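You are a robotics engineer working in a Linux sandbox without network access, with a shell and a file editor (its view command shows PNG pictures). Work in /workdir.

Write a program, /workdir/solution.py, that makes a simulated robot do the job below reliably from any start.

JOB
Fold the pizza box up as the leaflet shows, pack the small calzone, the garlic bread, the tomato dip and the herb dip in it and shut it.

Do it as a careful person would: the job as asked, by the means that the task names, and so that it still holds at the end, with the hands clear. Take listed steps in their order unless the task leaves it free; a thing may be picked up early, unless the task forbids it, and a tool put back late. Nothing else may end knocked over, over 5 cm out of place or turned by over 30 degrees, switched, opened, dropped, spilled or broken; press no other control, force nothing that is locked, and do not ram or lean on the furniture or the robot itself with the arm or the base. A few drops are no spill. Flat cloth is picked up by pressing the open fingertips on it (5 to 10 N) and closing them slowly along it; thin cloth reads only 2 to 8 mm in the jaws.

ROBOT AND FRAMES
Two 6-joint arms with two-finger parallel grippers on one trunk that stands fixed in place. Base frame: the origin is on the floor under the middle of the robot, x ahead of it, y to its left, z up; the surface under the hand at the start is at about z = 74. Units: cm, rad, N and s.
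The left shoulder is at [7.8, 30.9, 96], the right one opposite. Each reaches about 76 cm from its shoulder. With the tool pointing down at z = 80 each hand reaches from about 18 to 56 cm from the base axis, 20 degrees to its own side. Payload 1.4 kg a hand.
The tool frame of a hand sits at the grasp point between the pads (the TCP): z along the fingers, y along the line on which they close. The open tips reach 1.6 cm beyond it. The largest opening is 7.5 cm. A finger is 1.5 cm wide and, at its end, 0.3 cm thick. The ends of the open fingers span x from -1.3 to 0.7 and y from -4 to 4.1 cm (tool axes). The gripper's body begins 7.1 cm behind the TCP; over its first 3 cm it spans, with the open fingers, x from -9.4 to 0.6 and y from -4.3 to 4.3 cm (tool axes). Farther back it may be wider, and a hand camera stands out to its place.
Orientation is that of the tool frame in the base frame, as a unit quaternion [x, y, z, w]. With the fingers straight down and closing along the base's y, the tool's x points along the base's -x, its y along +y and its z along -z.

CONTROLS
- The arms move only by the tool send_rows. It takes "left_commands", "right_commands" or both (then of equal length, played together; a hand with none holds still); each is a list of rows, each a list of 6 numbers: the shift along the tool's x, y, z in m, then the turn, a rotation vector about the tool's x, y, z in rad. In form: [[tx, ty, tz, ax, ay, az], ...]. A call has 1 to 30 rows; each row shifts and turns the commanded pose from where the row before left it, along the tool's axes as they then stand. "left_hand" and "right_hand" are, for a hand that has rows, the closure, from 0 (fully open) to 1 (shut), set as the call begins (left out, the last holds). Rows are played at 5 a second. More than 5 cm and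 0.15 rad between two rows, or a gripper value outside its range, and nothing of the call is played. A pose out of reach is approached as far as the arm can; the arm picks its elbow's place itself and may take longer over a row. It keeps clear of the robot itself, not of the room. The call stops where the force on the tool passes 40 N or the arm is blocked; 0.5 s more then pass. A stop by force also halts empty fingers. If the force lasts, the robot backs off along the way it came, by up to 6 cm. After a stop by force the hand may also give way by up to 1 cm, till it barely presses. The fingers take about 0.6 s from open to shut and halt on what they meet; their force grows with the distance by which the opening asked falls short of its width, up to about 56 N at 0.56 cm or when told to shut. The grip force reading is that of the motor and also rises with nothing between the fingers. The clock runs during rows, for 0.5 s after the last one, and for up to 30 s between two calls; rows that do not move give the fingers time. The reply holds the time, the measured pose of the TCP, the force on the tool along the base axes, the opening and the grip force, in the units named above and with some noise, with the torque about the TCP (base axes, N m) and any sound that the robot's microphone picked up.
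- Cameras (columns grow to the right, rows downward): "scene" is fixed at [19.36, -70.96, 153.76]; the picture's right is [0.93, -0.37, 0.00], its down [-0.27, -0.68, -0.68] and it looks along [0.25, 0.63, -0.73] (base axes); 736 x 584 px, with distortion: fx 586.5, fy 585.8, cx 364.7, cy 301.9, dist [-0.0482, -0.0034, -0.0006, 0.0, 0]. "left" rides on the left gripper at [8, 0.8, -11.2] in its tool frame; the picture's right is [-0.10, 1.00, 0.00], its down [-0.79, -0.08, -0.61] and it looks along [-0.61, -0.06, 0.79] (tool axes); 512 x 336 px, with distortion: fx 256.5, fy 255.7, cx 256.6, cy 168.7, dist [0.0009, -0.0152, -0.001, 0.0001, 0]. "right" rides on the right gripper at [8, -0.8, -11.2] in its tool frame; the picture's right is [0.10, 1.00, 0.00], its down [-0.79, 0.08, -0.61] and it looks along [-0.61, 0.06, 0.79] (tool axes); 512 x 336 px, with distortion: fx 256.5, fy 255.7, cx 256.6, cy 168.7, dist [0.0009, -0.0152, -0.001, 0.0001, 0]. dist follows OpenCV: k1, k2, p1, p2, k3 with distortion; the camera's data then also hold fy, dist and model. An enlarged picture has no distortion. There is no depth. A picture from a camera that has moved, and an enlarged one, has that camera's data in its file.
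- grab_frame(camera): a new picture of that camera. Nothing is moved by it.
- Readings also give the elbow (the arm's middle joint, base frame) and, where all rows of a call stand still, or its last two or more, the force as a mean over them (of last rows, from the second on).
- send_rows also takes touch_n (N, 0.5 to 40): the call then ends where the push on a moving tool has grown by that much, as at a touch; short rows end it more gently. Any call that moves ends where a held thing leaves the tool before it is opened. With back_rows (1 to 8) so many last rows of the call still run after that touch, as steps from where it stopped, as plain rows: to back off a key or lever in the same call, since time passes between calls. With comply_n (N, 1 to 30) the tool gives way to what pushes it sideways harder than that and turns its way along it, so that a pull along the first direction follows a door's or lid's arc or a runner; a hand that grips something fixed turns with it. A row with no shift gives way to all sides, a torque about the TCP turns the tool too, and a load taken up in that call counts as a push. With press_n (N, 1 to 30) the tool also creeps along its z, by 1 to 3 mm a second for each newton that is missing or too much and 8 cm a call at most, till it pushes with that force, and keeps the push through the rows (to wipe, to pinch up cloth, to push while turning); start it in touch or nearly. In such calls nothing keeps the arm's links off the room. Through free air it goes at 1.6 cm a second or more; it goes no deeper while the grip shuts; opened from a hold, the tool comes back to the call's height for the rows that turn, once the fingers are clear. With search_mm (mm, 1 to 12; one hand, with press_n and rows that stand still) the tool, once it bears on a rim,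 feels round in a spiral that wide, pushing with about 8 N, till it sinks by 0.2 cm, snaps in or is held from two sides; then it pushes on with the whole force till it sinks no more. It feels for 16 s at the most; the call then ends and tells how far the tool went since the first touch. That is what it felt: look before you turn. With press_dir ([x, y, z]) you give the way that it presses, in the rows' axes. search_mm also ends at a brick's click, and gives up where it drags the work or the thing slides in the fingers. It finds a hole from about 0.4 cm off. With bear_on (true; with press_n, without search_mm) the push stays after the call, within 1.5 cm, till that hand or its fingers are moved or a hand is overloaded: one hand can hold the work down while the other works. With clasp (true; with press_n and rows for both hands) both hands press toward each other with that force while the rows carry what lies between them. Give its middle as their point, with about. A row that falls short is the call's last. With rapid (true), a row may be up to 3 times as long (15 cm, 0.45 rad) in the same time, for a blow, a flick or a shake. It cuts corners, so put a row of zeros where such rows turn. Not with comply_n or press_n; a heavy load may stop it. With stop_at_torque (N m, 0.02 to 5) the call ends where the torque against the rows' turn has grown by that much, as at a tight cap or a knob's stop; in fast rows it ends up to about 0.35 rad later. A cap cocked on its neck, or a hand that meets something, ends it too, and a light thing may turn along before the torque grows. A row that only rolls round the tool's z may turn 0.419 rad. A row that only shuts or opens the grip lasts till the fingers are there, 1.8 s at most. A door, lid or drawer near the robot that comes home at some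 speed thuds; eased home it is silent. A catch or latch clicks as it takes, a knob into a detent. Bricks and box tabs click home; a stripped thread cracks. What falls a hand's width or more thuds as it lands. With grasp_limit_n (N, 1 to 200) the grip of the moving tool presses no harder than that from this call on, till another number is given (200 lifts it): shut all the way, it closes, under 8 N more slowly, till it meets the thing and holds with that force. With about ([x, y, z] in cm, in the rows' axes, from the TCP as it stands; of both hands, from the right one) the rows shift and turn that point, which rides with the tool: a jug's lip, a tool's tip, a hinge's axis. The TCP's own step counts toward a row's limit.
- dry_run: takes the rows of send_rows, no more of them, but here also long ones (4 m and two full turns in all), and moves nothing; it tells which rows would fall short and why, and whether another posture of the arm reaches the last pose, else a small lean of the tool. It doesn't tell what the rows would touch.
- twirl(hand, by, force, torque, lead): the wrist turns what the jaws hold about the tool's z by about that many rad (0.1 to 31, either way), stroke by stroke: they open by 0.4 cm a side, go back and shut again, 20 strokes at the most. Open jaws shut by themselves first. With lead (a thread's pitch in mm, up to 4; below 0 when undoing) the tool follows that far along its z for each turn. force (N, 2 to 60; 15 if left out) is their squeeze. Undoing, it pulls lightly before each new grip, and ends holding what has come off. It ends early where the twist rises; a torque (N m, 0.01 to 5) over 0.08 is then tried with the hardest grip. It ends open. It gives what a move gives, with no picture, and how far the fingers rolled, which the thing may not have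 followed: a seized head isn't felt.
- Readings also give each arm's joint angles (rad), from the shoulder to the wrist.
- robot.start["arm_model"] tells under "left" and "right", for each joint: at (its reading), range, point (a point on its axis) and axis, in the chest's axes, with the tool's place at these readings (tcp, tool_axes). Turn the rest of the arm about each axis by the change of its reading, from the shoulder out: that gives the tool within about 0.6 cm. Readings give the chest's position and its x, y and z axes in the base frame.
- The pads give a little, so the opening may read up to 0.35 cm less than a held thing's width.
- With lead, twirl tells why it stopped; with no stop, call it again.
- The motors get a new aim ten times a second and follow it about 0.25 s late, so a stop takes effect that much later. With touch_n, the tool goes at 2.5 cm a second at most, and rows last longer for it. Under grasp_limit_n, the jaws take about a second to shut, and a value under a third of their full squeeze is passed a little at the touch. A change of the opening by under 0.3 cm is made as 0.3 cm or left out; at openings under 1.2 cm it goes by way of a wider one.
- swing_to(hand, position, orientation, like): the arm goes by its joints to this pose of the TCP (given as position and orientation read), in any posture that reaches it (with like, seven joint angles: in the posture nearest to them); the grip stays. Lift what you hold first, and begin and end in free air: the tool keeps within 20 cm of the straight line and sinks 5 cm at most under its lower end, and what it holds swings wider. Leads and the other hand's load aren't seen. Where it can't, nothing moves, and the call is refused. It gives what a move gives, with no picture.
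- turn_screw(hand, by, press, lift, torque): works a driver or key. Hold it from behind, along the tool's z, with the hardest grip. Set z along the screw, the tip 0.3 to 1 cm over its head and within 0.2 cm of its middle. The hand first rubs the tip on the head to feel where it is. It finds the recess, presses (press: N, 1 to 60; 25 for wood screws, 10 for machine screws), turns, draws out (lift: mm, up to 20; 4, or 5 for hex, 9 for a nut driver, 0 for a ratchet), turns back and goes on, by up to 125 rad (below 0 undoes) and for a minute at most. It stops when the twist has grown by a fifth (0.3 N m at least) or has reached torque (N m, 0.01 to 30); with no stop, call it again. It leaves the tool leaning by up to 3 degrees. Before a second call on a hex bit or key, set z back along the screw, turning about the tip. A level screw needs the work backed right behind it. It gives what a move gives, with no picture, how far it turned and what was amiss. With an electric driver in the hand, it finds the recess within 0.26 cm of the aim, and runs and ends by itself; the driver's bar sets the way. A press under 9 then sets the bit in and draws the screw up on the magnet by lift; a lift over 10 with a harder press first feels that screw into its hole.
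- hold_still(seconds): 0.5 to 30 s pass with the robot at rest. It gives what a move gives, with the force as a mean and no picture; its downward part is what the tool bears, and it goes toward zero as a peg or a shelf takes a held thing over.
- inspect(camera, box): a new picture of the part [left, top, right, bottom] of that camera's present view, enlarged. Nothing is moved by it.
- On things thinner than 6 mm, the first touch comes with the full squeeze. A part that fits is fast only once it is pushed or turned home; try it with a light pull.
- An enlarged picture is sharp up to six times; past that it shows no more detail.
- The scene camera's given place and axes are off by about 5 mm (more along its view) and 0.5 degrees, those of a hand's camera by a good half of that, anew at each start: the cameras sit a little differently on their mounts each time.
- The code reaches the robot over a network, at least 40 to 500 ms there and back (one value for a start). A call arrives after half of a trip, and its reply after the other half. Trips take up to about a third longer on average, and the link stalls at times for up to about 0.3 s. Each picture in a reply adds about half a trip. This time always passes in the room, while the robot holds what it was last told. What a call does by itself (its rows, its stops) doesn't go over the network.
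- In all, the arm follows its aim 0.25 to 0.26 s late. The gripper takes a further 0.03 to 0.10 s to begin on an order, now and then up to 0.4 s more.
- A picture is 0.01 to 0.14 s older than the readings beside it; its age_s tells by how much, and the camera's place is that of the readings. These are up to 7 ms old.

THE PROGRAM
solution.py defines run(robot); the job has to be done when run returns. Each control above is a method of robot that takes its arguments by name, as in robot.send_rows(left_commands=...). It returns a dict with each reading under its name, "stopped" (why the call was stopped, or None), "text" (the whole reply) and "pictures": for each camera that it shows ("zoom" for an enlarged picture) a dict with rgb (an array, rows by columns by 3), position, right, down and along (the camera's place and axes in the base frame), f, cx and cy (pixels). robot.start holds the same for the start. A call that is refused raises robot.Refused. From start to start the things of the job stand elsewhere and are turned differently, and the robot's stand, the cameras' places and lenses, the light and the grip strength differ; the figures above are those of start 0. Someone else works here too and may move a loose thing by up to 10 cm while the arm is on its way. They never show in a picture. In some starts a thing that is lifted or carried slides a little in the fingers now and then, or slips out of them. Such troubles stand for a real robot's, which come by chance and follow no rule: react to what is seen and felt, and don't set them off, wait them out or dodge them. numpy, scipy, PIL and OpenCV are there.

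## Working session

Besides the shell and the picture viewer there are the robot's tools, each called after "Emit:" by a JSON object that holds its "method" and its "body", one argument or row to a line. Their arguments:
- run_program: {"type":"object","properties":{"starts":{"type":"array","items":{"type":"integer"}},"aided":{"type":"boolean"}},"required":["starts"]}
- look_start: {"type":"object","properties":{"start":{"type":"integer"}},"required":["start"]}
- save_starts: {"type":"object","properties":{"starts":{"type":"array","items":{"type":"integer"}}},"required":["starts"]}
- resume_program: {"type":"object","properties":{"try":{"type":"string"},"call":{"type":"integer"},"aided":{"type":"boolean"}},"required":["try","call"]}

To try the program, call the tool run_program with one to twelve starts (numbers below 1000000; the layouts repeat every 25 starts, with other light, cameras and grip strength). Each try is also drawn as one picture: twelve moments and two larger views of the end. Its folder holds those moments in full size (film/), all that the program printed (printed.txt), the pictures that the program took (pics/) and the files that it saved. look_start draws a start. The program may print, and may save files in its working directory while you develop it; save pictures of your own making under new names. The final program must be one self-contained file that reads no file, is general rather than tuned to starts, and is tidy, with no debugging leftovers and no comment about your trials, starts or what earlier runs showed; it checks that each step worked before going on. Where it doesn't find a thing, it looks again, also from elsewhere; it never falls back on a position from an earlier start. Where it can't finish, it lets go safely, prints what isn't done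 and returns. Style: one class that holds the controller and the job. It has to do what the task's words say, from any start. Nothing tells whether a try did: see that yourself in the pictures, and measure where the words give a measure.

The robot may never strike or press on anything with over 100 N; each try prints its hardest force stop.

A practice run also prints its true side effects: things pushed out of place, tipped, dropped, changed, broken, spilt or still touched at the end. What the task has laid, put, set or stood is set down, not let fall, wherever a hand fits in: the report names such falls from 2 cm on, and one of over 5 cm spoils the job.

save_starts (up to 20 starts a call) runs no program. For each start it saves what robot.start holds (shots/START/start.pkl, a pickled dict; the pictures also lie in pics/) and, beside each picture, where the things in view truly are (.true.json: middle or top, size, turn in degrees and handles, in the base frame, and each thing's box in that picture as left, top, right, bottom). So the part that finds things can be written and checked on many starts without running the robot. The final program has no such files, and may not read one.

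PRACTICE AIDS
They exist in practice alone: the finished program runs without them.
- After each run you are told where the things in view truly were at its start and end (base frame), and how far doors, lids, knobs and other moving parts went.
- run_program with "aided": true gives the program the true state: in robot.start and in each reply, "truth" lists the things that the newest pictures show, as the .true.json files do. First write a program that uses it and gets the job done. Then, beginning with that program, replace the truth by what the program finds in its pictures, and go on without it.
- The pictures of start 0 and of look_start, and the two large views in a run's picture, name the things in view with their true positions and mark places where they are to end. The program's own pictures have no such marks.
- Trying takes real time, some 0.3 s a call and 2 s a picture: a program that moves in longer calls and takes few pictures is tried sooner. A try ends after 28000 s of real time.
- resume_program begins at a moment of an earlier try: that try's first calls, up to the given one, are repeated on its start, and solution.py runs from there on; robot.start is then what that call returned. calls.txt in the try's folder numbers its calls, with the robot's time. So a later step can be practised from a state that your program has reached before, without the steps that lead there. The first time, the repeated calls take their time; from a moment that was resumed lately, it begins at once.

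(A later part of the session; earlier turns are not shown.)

Emit:
{"method": "run_program", "body": {
  "starts": [0,5,6,7,19,22],
  "aided": true
}}

```text
start 0: the program ran to its end; ended at 1417 s after 1326 calls; force stops 0; side effects: none; picture: runs/066_start0/film.png
truly, at the start (base frame, cm): pizza box middle [47.5, -14.2, 74.1], turned -1.0 degrees; small calzone middle [54.0, 33.8, 76.5], turned 142.0 degrees; pizza box inside top [47.5, -14.0, 74.3], turned -1.0 degrees; garlic bread middle [43.7, 42.0, 76.2], turned 142.0 degrees; tomato dip middle [33.7, -41.8, 75.5], turned -107.0 degrees; herb dip middle [56.1, -43.2, 75.5], turned 125.0 degrees; serving board middle [49.4, 37.6, 74.5], turned 52.0 degrees; pizza box left side middle [35.4, -13.9, 74.1], turned to 0.0 degrees (shut 90.0, open 0.0); pizza box left front ear middle [35.1, -26.7, 74.1], turned to -0.0 degrees (shut 90.0, open 0.0); pizza box left back ear middle [35.7, -1.3, 74.1], turned to 0.0 degrees (shut 90.0, open 0.0); pizza box lid flap middle [48.4, 22.2, 74.1], turned to 0.0 degrees (shut 90.0, open 0.0); pizza box front wall middle [47.2, -26.8, 74.1], turned to -0.0 degrees (shut 90.0, open 0.0); pizza box back wall middle [47.8, -1.6, 74.1], turned to -0.0 degrees (shut 90.0, open 0.0); pizza box wall top middle [47.1, -29.6, 74.1], turned to -0.0 degrees (shut 90.0, open 0.0); pizza box inner wall middle [47.1, -32.4, 74.1], turned to 0.0 degrees (shut 90.0, open 0.0); pizza box left lid wing middle [37.0, 11.1, 74.1], turned to 0.0 degrees (shut 90.0, open 0.0)
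truly, at the end (base frame, cm): pizza box middle [40.3, -6.3, 74.2], turned 8.0 degrees; small calzone middle [54.1, 33.9, 76.5], turned 142.0 degrees; pizza box inside top [40.3, -6.1, 74.3], turned 8.0 degrees; garlic bread middle [43.7, 42.0, 76.2], turned 142.0 degrees; tomato dip middle [40.5, -50.9, 75.5], turned -106.0 degrees; herb dip middle [51.4, -50.9, 75.5], turned 125.0 degrees; pizza box lid flap middle [35.1, 29.7, 74.2], turned to -0.0 degrees (shut 90.0, open 0.0); serving board middle [49.4, 37.7, 74.5], turned 52.0 degrees; pizza box inner wall middle [42.3, -20.3, 78.1], turned to 60.3 degrees (shut 90.0, open 0.0); pizza box lid middle [36.7, 18.2, 74.2], turned to 0.0 degrees (shut 90.0, open 0.0); pizza box left front ear middle [34.9, -17.5, 76.8], turned to 80.5 degrees (shut 90.0, open 0.0); pizza box left lid wing middle [25.7, 16.9, 74.2], turned to 0.5 degrees (shut 90.0, open 0.0); pizza box wall top middle [42.5, -21.2, 75.7], turned to 43.0 degrees (shut 90.0, open 0.0); pizza box front wall middle [42.1, -18.7, 74.8], turned to 14.5 degrees (shut 90.0, open 0.0); pizza box right lid wing middle [47.7, 20.1, 74.2], turned to 1.3 degrees (shut 90.0, open 0.0); pizza box right front ear middle [48.7, -15.9, 76.7], turned to 72.7 degrees (shut 90.0, open 0.0)
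truly, parts that move: pizza box left side turns from 90 (shut) to 0 (open) degrees: 0 at the start, 0 to 143.4 on the way, 85.8 at the end; pizza box left front ear turns from 90 (shut) to 0 (open) degrees: -0 at the start, -33 to 143 on the way, 80.5 at the end; pizza box left back ear turns from 90 (shut) to 0 (open) degrees: 0 at the start, -17.1 to 114.9 on the way, 64.8 at the end; pizza box lid flap turns from 90 (shut) to 0 (open) degrees: 0 at the start, 0 to 0 on the way, -0 at the end; pizza box front wall turns from 90 (shut) to 0 (open) degrees: -0 at the start, -0 to 95.5 on the way, 14.5 at the end; pizza box back wall turns from 90 (shut) to 0 (open) degrees: -0 at the start, -2.2 to 6.2 on the way, -0 at the end; pizza box wall top turns from 90 (shut) to 0 (open) degrees: -0 at the start, -1.3 to 92.5 on the way, 43 at the end; pizza box inner wall turns from 90 (shut) to 0 (open) degrees: 0 at the start, -1.4 to 114.3 on the way, 60.3 at the end
Could not seat the tabs: the box does not look as it should.
Could not seat the tabs: the tabs do not click into their slots.
Could not seat the tabs: the tabs do not click into their slots.

start 5: the program ran to its end; ended at 1103 s after 797 calls; force stops 0; side effects: none; picture: runs/066_start5/film.png
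truly, at the start (base frame, cm): pizza box middle [38.5, 6.8, 74.1], turned -3.0 degrees; small calzone middle [50.0, 50.9, 76.5], turned 171.0 degrees; pizza box inside top [38.5, 7.0, 74.3], turned -3.0 degrees; garlic bread middle [37.0, 53.0, 76.2], turned 171.0 degrees; tomato dip middle [33.5, -21.3, 75.5], turned 140.0 degrees; herb dip middle [44.8, -21.6, 75.5], turned 49.0 degrees; pizza box left front ear middle [25.7, -5.2, 74.1], turned to -0.0 degrees (shut 90.0, open 0.0); pizza box left back ear middle [27.1, 20.0, 74.1], turned to 0.0 degrees (shut 90.0, open 0.0); pizza box back wall middle [39.2, 19.4, 74.1], turned to -0.0 degrees (shut 90.0, open 0.0); pizza box left side middle [26.4, 7.5, 74.1], turned to 0.0 degrees (shut 90.0, open 0.0); pizza box left lid wing middle [28.8, 32.5, 74.1], turned to 0.0 degrees (shut 90.0, open 0.0); pizza box lid middle [39.9, 31.5, 74.1], turned to 0.0 degrees (shut 90.0, open 0.0); pizza box front wall middle [37.8, -5.8, 74.1], turned to -0.0 degrees (shut 90.0, open 0.0); pizza box wall top middle [37.7, -8.6, 74.1], turned to -0.0 degrees (shut 90.0, open 0.0); pizza box inner wall middle [37.5, -11.3, 74.1], turned to 0.0 degrees (shut 90.0, open 0.0); pizza box right back ear middle [51.3, 18.7, 74.1], turned to 0.0 degrees (shut 90.0, open 0.0)
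truly, at the end (base frame, cm): pizza box middle [39.0, -2.0, 74.1], turned 10.0 degrees; small calzone middle [50.0, 50.9, 76.5], turned 171.0 degrees; pizza box inside top [39.0, -1.8, 74.3], turned 10.0 degrees; garlic bread middle [37.0, 53.0, 76.2], turned 171.0 degrees; tomato dip middle [32.7, -51.4, 75.5], turned 139.0 degrees; herb dip middle [43.1, -51.7, 75.5], turned 49.0 degrees; pizza box lid flap middle [33.0, 33.9, 74.2], turned to 0.0 degrees (shut 90.0, open 0.0); pizza box lid middle [34.9, 22.4, 74.2], turned to -0.0 degrees (shut 90.0, open 0.0); pizza box left lid wing middle [23.9, 20.9, 74.2], turned to 0.6 degrees (shut 90.0, open 0.0); pizza box right lid wing middle [45.9, 24.6, 74.2], turned to 1.3 degrees (shut 90.0, open 0.0); serving board middle [44.1, 51.9, 74.5], turned 81.0 degrees; pizza box inner wall middle [41.1, -14.3, 81.1], turned to 1.2 degrees (shut 90.0, open 0.0); pizza box left front ear middle [33.9, -13.1, 76.8], turned to 84.1 degrees (shut 90.0, open 0.0); pizza box wall top middle [41.2, -14.8, 78.4], turned to 47.3 degrees (shut 90.0, open 0.0); pizza box left back ear middle [29.9, 7.7, 76.8], turned to 63.4 degrees (shut 90.0, open 0.0); pizza box back wall middle [36.9, 10.5, 74.2], turned to 0.0 degrees (shut 90.0, open 0.0)
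truly, parts that move: pizza box left front ear turns from 90 (shut) to 0 (open) degrees: -0 at the start, -31.8 to 141.9 on the way, 84.1 at the end; pizza box left back ear turns from 90 (shut) to 0 (open) degrees: 0 at the start, -14.9 to 111.1 on the way, 63.4 at the end; pizza box back wall turns from 90 (shut) to 0 (open) degrees: -0 at the start, -1.3 to 6.6 on the way, 0 at the end; pizza box left side turns from 90 (shut) to 0 (open) degrees: 0 at the start, 0 to 142.9 on the way, 85.6 at the end; pizza box left lid wing turns from 90 (shut) to 0 (open) degrees: 0 at the start, 0 to 0.6 on the way, 0.6 at the end; pizza box lid turns from 90 (shut) to 0 (open) degrees: 0 at the start, -0.5 to 2.5 on the way, -0 at the end; pizza box front wall turns from 90 (shut) to 0 (open) degrees: -0 at the start, -0 to 93 on the way, 53 at the end; pizza box wall top turns from 90 (shut) to 0 (open) degrees: -0 at the start, -1.5 to 84.7 on the way, 47.3 at the end
Could not roll the front wall: the right hand cannot get at its work.
Could not roll the front wall: the right hand cannot get at its work.
Could not roll the front wall: the right hand cannot get at its work.

start 6: the program ran to its end; ended at 2032 s after 1520 calls; force stops 0; side effects: none; picture: runs/066_start6/film.png
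truly, at the start (base frame, cm): pizza box middle [31.5, -8.5, 74.1], turned -2.0 degrees; small calzone middle [55.9, 38.9, 76.5], turned 147.0 degrees; pizza box inside top [31.5, -8.3, 74.3], turned -2.0 degrees; garlic bread middle [45.0, 46.3, 76.2], turned 147.0 degrees; tomato dip middle [33.7, -37.1, 75.5], turned 66.0 degrees; herb dip middle [29.2, -46.7, 75.5], turned 54.0 degrees; pizza box front wall middle [31.2, -21.1, 74.1], turned to -0.0 degrees (shut 90.0, open 0.0); pizza box wall top middle [31.1, -23.9, 74.1], turned to -0.0 degrees (shut 90.0, open 0.0); pizza box inner wall middle [31.0, -26.6, 74.1], turned to 0.0 degrees (shut 90.0, open 0.0); pizza box left front ear middle [19.1, -20.9, 74.1], turned to -0.0 degrees (shut 90.0, open 0.0); pizza box lid flap middle [32.5, 27.9, 74.1], turned to 0.0 degrees (shut 90.0, open 0.0); pizza box left side middle [19.4, -8.2, 74.1], turned to 0.0 degrees (shut 90.0, open 0.0); pizza box right front ear middle [43.3, -21.6, 74.1], turned to -0.0 degrees (shut 90.0, open 0.0); pizza box right side middle [43.6, -8.8, 74.1], turned to 0.0 degrees (shut 90.0, open 0.0); serving board middle [51.0, 42.3, 74.5], turned 57.0 degrees; pizza box back wall middle [31.9, 4.1, 74.1], turned to -0.0 degrees (shut 90.0, open 0.0)
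truly, at the end (base frame, cm): pizza box middle [40.3, -12.3, 74.1], turned 13.0 degrees; pizza box wall top middle [42.5, -21.9, 79.1], turned to 87.8 degrees (shut 90.0, open 0.0); pizza box front wall middle [42.5, -22.2, 76.6], turned to 89.4 degrees (shut 90.0, open 0.0); pizza box inner wall middle [42.4, -21.5, 76.7], turned to 91.3 degrees (shut 90.0, open 0.0); serving board middle [51.0, 42.3, 74.5], turned 57.0 degrees; pizza box left side middle [30.8, -14.5, 76.6], turned to 89.5 degrees (shut 90.0, open 0.0); pizza box left lid wing middle [31.2, -14.0, 76.8], turned to 89.4 degrees (shut 90.0, open 0.0); pizza box lid middle [40.1, -11.7, 78.7], turned to 93.0 degrees (shut 90.0, open 0.0); pizza box left back ear middle [31.3, -4.2, 76.6], turned to 89.5 degrees (shut 90.0, open 0.0); pizza box right lid wing middle [49.2, -9.9, 76.8], turned to 88.6 degrees (shut 90.0, open 0.0); pizza box right side middle [49.7, -10.2, 76.6], turned to 89.5 degrees (shut 90.0, open 0.0); pizza box back wall middle [38.0, -2.4, 76.6], turned to 88.9 degrees (shut 90.0, open 0.0)
truly, parts that move: pizza box front wall turns from 90 (shut) to 0 (open) degrees: -0 at the start, -0 to 93.2 on the way, 89.4 at the end; pizza box wall top turns from 90 (shut) to 0 (open) degrees: -0 at the start, -1.3 to 98.5 on the way, 87.8 at the end; pizza box inner wall turns from 90 (shut) to 0 (open) degrees: 0 at the start, -1.5 to 109 on the way, 91.3 at the end; pizza box left front ear turns from 90 (shut) to 0 (open) degrees: -0 at the start, -31.9 to 142.1 on the way, 89.6 at the end; pizza box lid flap turns from 90 (shut) to 0 (open) degrees: 0 at the start, -23.2 to 108.9 on the way, 86.9 at the end; pizza box left side turns from 90 (shut) to 0 (open) degrees: 0 at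 the start, 0 to 143.5 on the way, 89.5 at the end; pizza box right front ear turns from 90 (shut) to 0 (open) degrees: -0 at the start, -32.4 to 139.3 on the way, 89.6 at the end; pizza box right side turns from 90 (shut) to 0 (open) degrees: 0 at the start, 0 to 146.2 on the way, 89.5 at the end
Could not shut the box: the lid does not stay shut.
Could not shut the box: the right hand cannot get at its work.
Could not shut the box: the right hand cannot get at its work.

start 7: the program ran to its end; ended at 1744 s after 1409 calls; force stops 0; side effects: none; picture: runs/066_start7/film.png
truly, at the start (base frame, cm): pizza box middle [43.0, -11.2, 74.1], turned 19.0 degrees; small calzone middle [54.9, 40.9, 76.5], turned 138.0 degrees; pizza box inside top [43.0, -11.0, 74.3], turned 19.0 degrees; garlic bread middle [45.1, 49.8, 76.2], turned 138.0 degrees; tomato dip middle [31.5, -45.4, 75.5], turned -85.0 degrees; herb dip middle [56.1, -38.4, 75.5], turned -61.0 degrees; pizza box left side middle [31.6, -15.2, 74.1], turned to 0.0 degrees (shut 90.0, open 0.0); pizza box left front ear middle [35.8, -27.2, 74.1], turned to -0.0 degrees (shut 90.0, open 0.0); pizza box front wall middle [47.2, -23.1, 74.1], turned to -0.0 degrees (shut 90.0, open 0.0); pizza box wall top middle [48.1, -25.7, 74.1], turned to -0.0 degrees (shut 90.0, open 0.0); pizza box left back ear middle [27.4, -3.3, 74.1], turned to 0.0 degrees (shut 90.0, open 0.0); serving board middle [50.5, 45.0, 74.5], turned 48.0 degrees; pizza box back wall middle [38.8, 0.7, 74.1], turned to -0.0 degrees (shut 90.0, open 0.0); pizza box inner wall middle [49.0, -28.3, 74.1], turned to 0.0 degrees (shut 90.0, open 0.0); pizza box right side middle [54.5, -7.2, 74.1], turned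 to 0.0 degrees (shut 90.0, open 0.0); pizza box right front ear middle [58.7, -19.2, 74.1], turned to -0.0 degrees (shut 90.0, open 0.0)
truly, at the end (base frame, cm): pizza box middle [39.5, -11.5, 74.1], turned 9.0 degrees; pizza box wall top middle [41.0, -21.2, 79.1], turned to 90.0 degrees (shut 90.0, open 0.0); pizza box front wall middle [41.0, -21.5, 76.6], turned to 89.5 degrees (shut 90.0, open 0.0); pizza box inner wall middle [40.9, -20.8, 76.6], turned to 90.1 degrees (shut 90.0, open 0.0); pizza box left side middle [29.9, -12.9, 76.6], turned to 89.5 degrees (shut 90.0, open 0.0); pizza box left lid wing middle [30.3, -12.5, 76.8], turned to 89.0 degrees (shut 90.0, open 0.0); serving board middle [50.5, 45.0, 74.5], turned 48.0 degrees; pizza box lid middle [39.4, -10.8, 78.7], turned to 93.8 degrees (shut 90.0, open 0.0); pizza box right lid wing middle [48.6, -9.7, 76.8], turned to 88.0 degrees (shut 90.0, open 0.0); pizza box right side middle [49.0, -10.0, 76.6], turned to 89.5 degrees (shut 90.0, open 0.0); pizza box left back ear middle [31.1, -2.8, 76.6], turned to 89.8 degrees (shut 90.0, open 0.0); pizza box back wall middle [37.9, -1.3, 76.6], turned to 88.2 degrees (shut 90.0, open 0.0); pizza box right back ear middle [44.8, -0.7, 76.6], turned to 89.8 degrees (shut 90.0, open 0.0)
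truly, parts that move: pizza box left side turns from 90 (shut) to 0 (open) degrees: 0 at the start, 0 to 143.7 on the way, 89.5 at the end; pizza box left front ear turns from 90 (shut) to 0 (open) degrees: -0 at the start, -34.2 to 143.1 on the way, 89.6 at the end; pizza box front wall turns from 90 (shut) to 0 (open) degrees: -0 at the start, -0 to 94.2 on the way, 89.5 at the end; pizza box wall top turns from 90 (shut) to 0 (open) degrees: -0 at the start, -1.8 to 98.3 on the way, 90 at the end; pizza box left back ear turns from 90 (shut) to 0 (open) degrees: 0 at the start, -17.8 to 155.3 on the way, 89.8 at the end; pizza box back wall turns from 90 (shut) to 0 (open) degrees: -0 at the start, -2.6 to 90.6 on the way, 88.2 at the end; pizza box inner wall turns from 90 (shut) to 0 (open) degrees: 0 at the start, -2.4 to 109 on the way, 90.1 at the end; pizza box right side turns from 90 (shut) to 0 (open) degrees: 0 at the start, 0 to 146.4 on the way, 89.5 at the end

start 19: the program ran to its end; ended at 1996 s after 1593 calls; force stops 0; side effects: none; picture: runs/066_start19/film.png
truly, at the start (base frame, cm): pizza box middle [50.5, -18.0, 74.1], turned 6.0 degrees; small calzone middle [55.3, 47.6, 76.5], turned -83.0 degrees; pizza box inside top [50.4, -17.9, 74.3], turned 6.0 degrees; garlic bread middle [56.8, 34.4, 76.2], turned -83.0 degrees; tomato dip middle [41.4, -53.7, 75.5], turned -66.0 degrees; herb dip middle [51.1, -47.0, 75.5], turned -86.0 degrees; pizza box left side middle [38.4, -19.2, 74.1], turned to 0.0 degrees (shut 90.0, open 0.0); pizza box left front ear middle [39.6, -31.9, 74.1], turned to -0.0 degrees (shut 90.0, open 0.0); pizza box left back ear middle [37.2, -6.7, 74.1], turned to 0.0 degrees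 (shut 90.0, open 0.0); pizza box front wall middle [51.7, -30.6, 74.1], turned to -0.0 degrees (shut 90.0, open 0.0); pizza box wall top middle [51.9, -33.4, 74.1], turned to -0.0 degrees (shut 90.0, open 0.0); pizza box inner wall middle [52.2, -36.1, 74.1], turned to 0.0 degrees (shut 90.0, open 0.0); pizza box back wall middle [49.2, -5.5, 74.1], turned to -0.0 degrees (shut 90.0, open 0.0); pizza box left lid wing middle [37.0, 5.8, 74.1], turned to 0.0 degrees (shut 90.0, open 0.0); serving board middle [55.9, 41.6, 74.5], turned -173.0 degrees; pizza box right side middle [62.5, -16.9, 74.1], turned to 0.0 degrees (shut 90.0, open 0.0)
truly, at the end (base frame, cm): pizza box middle [43.2, -11.5, 74.1], turned 15.0 degrees; pizza box left front ear middle [39.3, -22.8, 76.6], turned to 89.6 degrees (shut 90.0, open 0.0); pizza box wall top middle [45.8, -21.1, 79.1], turned to 88.5 degrees (shut 90.0, open 0.0); pizza box front wall middle [45.9, -21.4, 76.6], turned to 89.4 degrees (shut 90.0, open 0.0); pizza box left side middle [33.8, -14.1, 76.6], turned to 89.5 degrees (shut 90.0, open 0.0); pizza box inner wall middle [45.7, -20.7, 76.7], turned to 90.7 degrees (shut 90.0, open 0.0); pizza box left lid wing middle [34.2, -13.6, 76.8], turned to 89.8 degrees (shut 90.0, open 0.0); serving board middle [55.9, 41.6, 74.5], turned -173.0 degrees; pizza box lid middle [43.0, -10.9, 78.7], turned to 94.0 degrees (shut 90.0, open 0.0); pizza box right lid wing middle [52.0, -8.7, 76.8], turned to 88.3 degrees (shut 90.0, open 0.0); pizza box right side middle [52.5, -9.0, 76.6], turned to 89.5 degrees (shut 90.0, open 0.0); pizza box back wall middle [40.5, -1.7, 76.6], turned to 87.9 degrees (shut 90.0, open 0.0)
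truly, parts that move: pizza box left side turns from 90 (shut) to 0 (open) degrees: 0 at the start, 0 to 143 on the way, 89.5 at the end; pizza box left front ear turns from 90 (shut) to 0 (open) degrees: -0 at the start, -32.5 to 145.7 on the way, 89.6 at the end; pizza box left back ear turns from 90 (shut) to 0 (open) degrees: 0 at the start, -15 to 158.8 on the way, 89.4 at the end; pizza box front wall turns from 90 (shut) to 0 (open) degrees: -0 at the start, -0.3 to 93.7 on the way, 89.4 at the end; pizza box wall top turns from 90 (shut) to 0 (open) degrees: -0 at the start, -1.5 to 98.2 on the way, 88.5 at the end; pizza box inner wall turns from 90 (shut) to 0 (open) degrees: 0 at the start, -1.5 to 109.3 on the way, 90.7 at the end; pizza box back wall turns from 90 (shut) to 0 (open) degrees: -0 at the start, -1.8 to 90.6 on the way, 87.9 at the end; pizza box left lid wing turns from 90 (shut) to 0 (open) degrees: 0 at the start, 0 to 151.5 on the way, 89.8 at the end

start 22: the program ran to its end; ended at 1975 s after 1527 calls; force stops 0; side effects: none; picture: runs/066_start22/film.png
truly, at the start (base frame, cm): pizza box middle [48.7, 4.6, 74.1], turned 142.0 degrees; small calzone middle [54.6, 37.1, 76.5], turned 62.0 degrees; pizza box inside top [48.6, 4.4, 74.3], turned 142.0 degrees; garlic bread middle [60.9, 48.8, 76.2], turned 62.0 degrees; tomato dip middle [46.3, -49.3, 75.5], turned -44.0 degrees; herb dip middle [62.3, -42.2, 75.5], turned 79.0 degrees; pizza box right side middle [39.1, 12.0, 74.1], turned to 0.0 degrees (shut 90.0, open 0.0); pizza box right front ear middle [47.0, 22.0, 74.1], turned to 0.0 degrees (shut 90.0, open 0.0); pizza box right back ear middle [31.4, 2.1, 74.1], turned to 0.0 degrees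 (shut 90.0, open 0.0); pizza box front wall middle [56.4, 14.5, 74.1], turned to -0.0 degrees (shut 90.0, open 0.0); pizza box wall top middle [58.1, 16.7, 74.1], turned to -0.0 degrees (shut 90.0, open 0.0); pizza box back wall middle [40.9, -5.4, 74.1], turned to -0.0 degrees (shut 90.0, open 0.0); pizza box inner wall middle [59.8, 18.9, 74.1], turned to 0.0 degrees (shut 90.0, open 0.0); pizza box lid flap middle [26.3, -24.1, 74.1], turned to 0.0 degrees (shut 90.0, open 0.0); pizza box right lid wing middle [24.5, -8.4, 74.1], turned to 0.0 degrees (shut 90.0, open 0.0); pizza box left side middle [58.2, -2.9, 74.1], turned to 0.0 degrees (shut 90.0, open 0.0)
truly, at the end (base frame, cm): pizza box middle [43.0, 12.3, 74.1], turned 168.0 degrees; pizza box inside top [43.0, 12.1, 74.3], turned 168.0 degrees; pizza box right front ear middle [38.4, 23.3, 76.6], turned to 89.6 degrees (shut 90.0, open 0.0); pizza box wall top middle [45.0, 22.0, 79.1], turned to 88.3 degrees (shut 90.0, open 0.0); pizza box front wall middle [45.1, 22.3, 76.6], turned to 89.4 degrees (shut 90.0, open 0.0); pizza box inner wall middle [45.0, 21.6, 76.7], turned to 90.9 degrees (shut 90.0, open 0.0); pizza box lid flap middle [44.9, 21.1, 76.4], turned to 85.3 degrees (shut 90.0, open 0.0); pizza box right side middle [33.6, 14.3, 76.6], turned to 89.6 degrees (shut 90.0, open 0.0); pizza box right lid wing middle [33.9, 13.7, 76.8], turned to 88.6 degrees (shut 90.0, open 0.0); pizza box lid middle [42.9, 11.6, 78.7], turned to 94.4 degrees (shut 90.0, open 0.0); serving board middle [57.5, 42.4, 74.5], turned -28.0 degrees; pizza box right back ear middle [34.3, 4.1, 76.6], turned to 89.4 degrees (shut 90.0, open 0.0); pizza box left lid wing middle [52.0, 10.0, 76.8], turned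 to 88.1 degrees (shut 90.0, open 0.0); pizza box left side middle [52.5, 10.4, 76.6], turned to 89.6 degrees (shut 90.0, open 0.0); pizza box back wall middle [41.0, 2.3, 76.6], turned to 87.5 degrees (shut 90.0, open 0.0)
truly, parts that move: pizza box right side turns from 90 (shut) to 0 (open) degrees: 0 at the start, 0 to 143.2 on the way, 89.6 at the end; pizza box right front ear turns from 90 (shut) to 0 (open) degrees: 0 at the start, -30.8 to 138 on the way, 89.6 at the end; pizza box right back ear turns from 90 (shut) to 0 (open) degrees: 0 at the start, -16.5 to 161.6 on the way, 89.4 at the end; pizza box front wall turns from 90 (shut) to 0 (open) degrees: -0 at the start, -0 to 93.8 on the way, 89.4 at the end; pizza box wall top turns from 90 (shut) to 0 (open) degrees: -0 at the start, -1.4 to 98.3 on the way, 88.3 at the end; pizza box back wall turns from 90 (shut) to 0 (open) degrees: -0 at the start, -4 to 90.6 on the way, 87.5 at the end; pizza box inner wall turns from 90 (shut) to 0 (open) degrees: 0 at the start, -1.6 to 109.6 on the way, 90.9 at the end; pizza box lid flap turns from 90 (shut) to 0 (open) degrees: 0 at the start, -21.9 to 111 on the way, 85.3 at the end
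Could not pack the calzone: the calzone does not get to its place.
```

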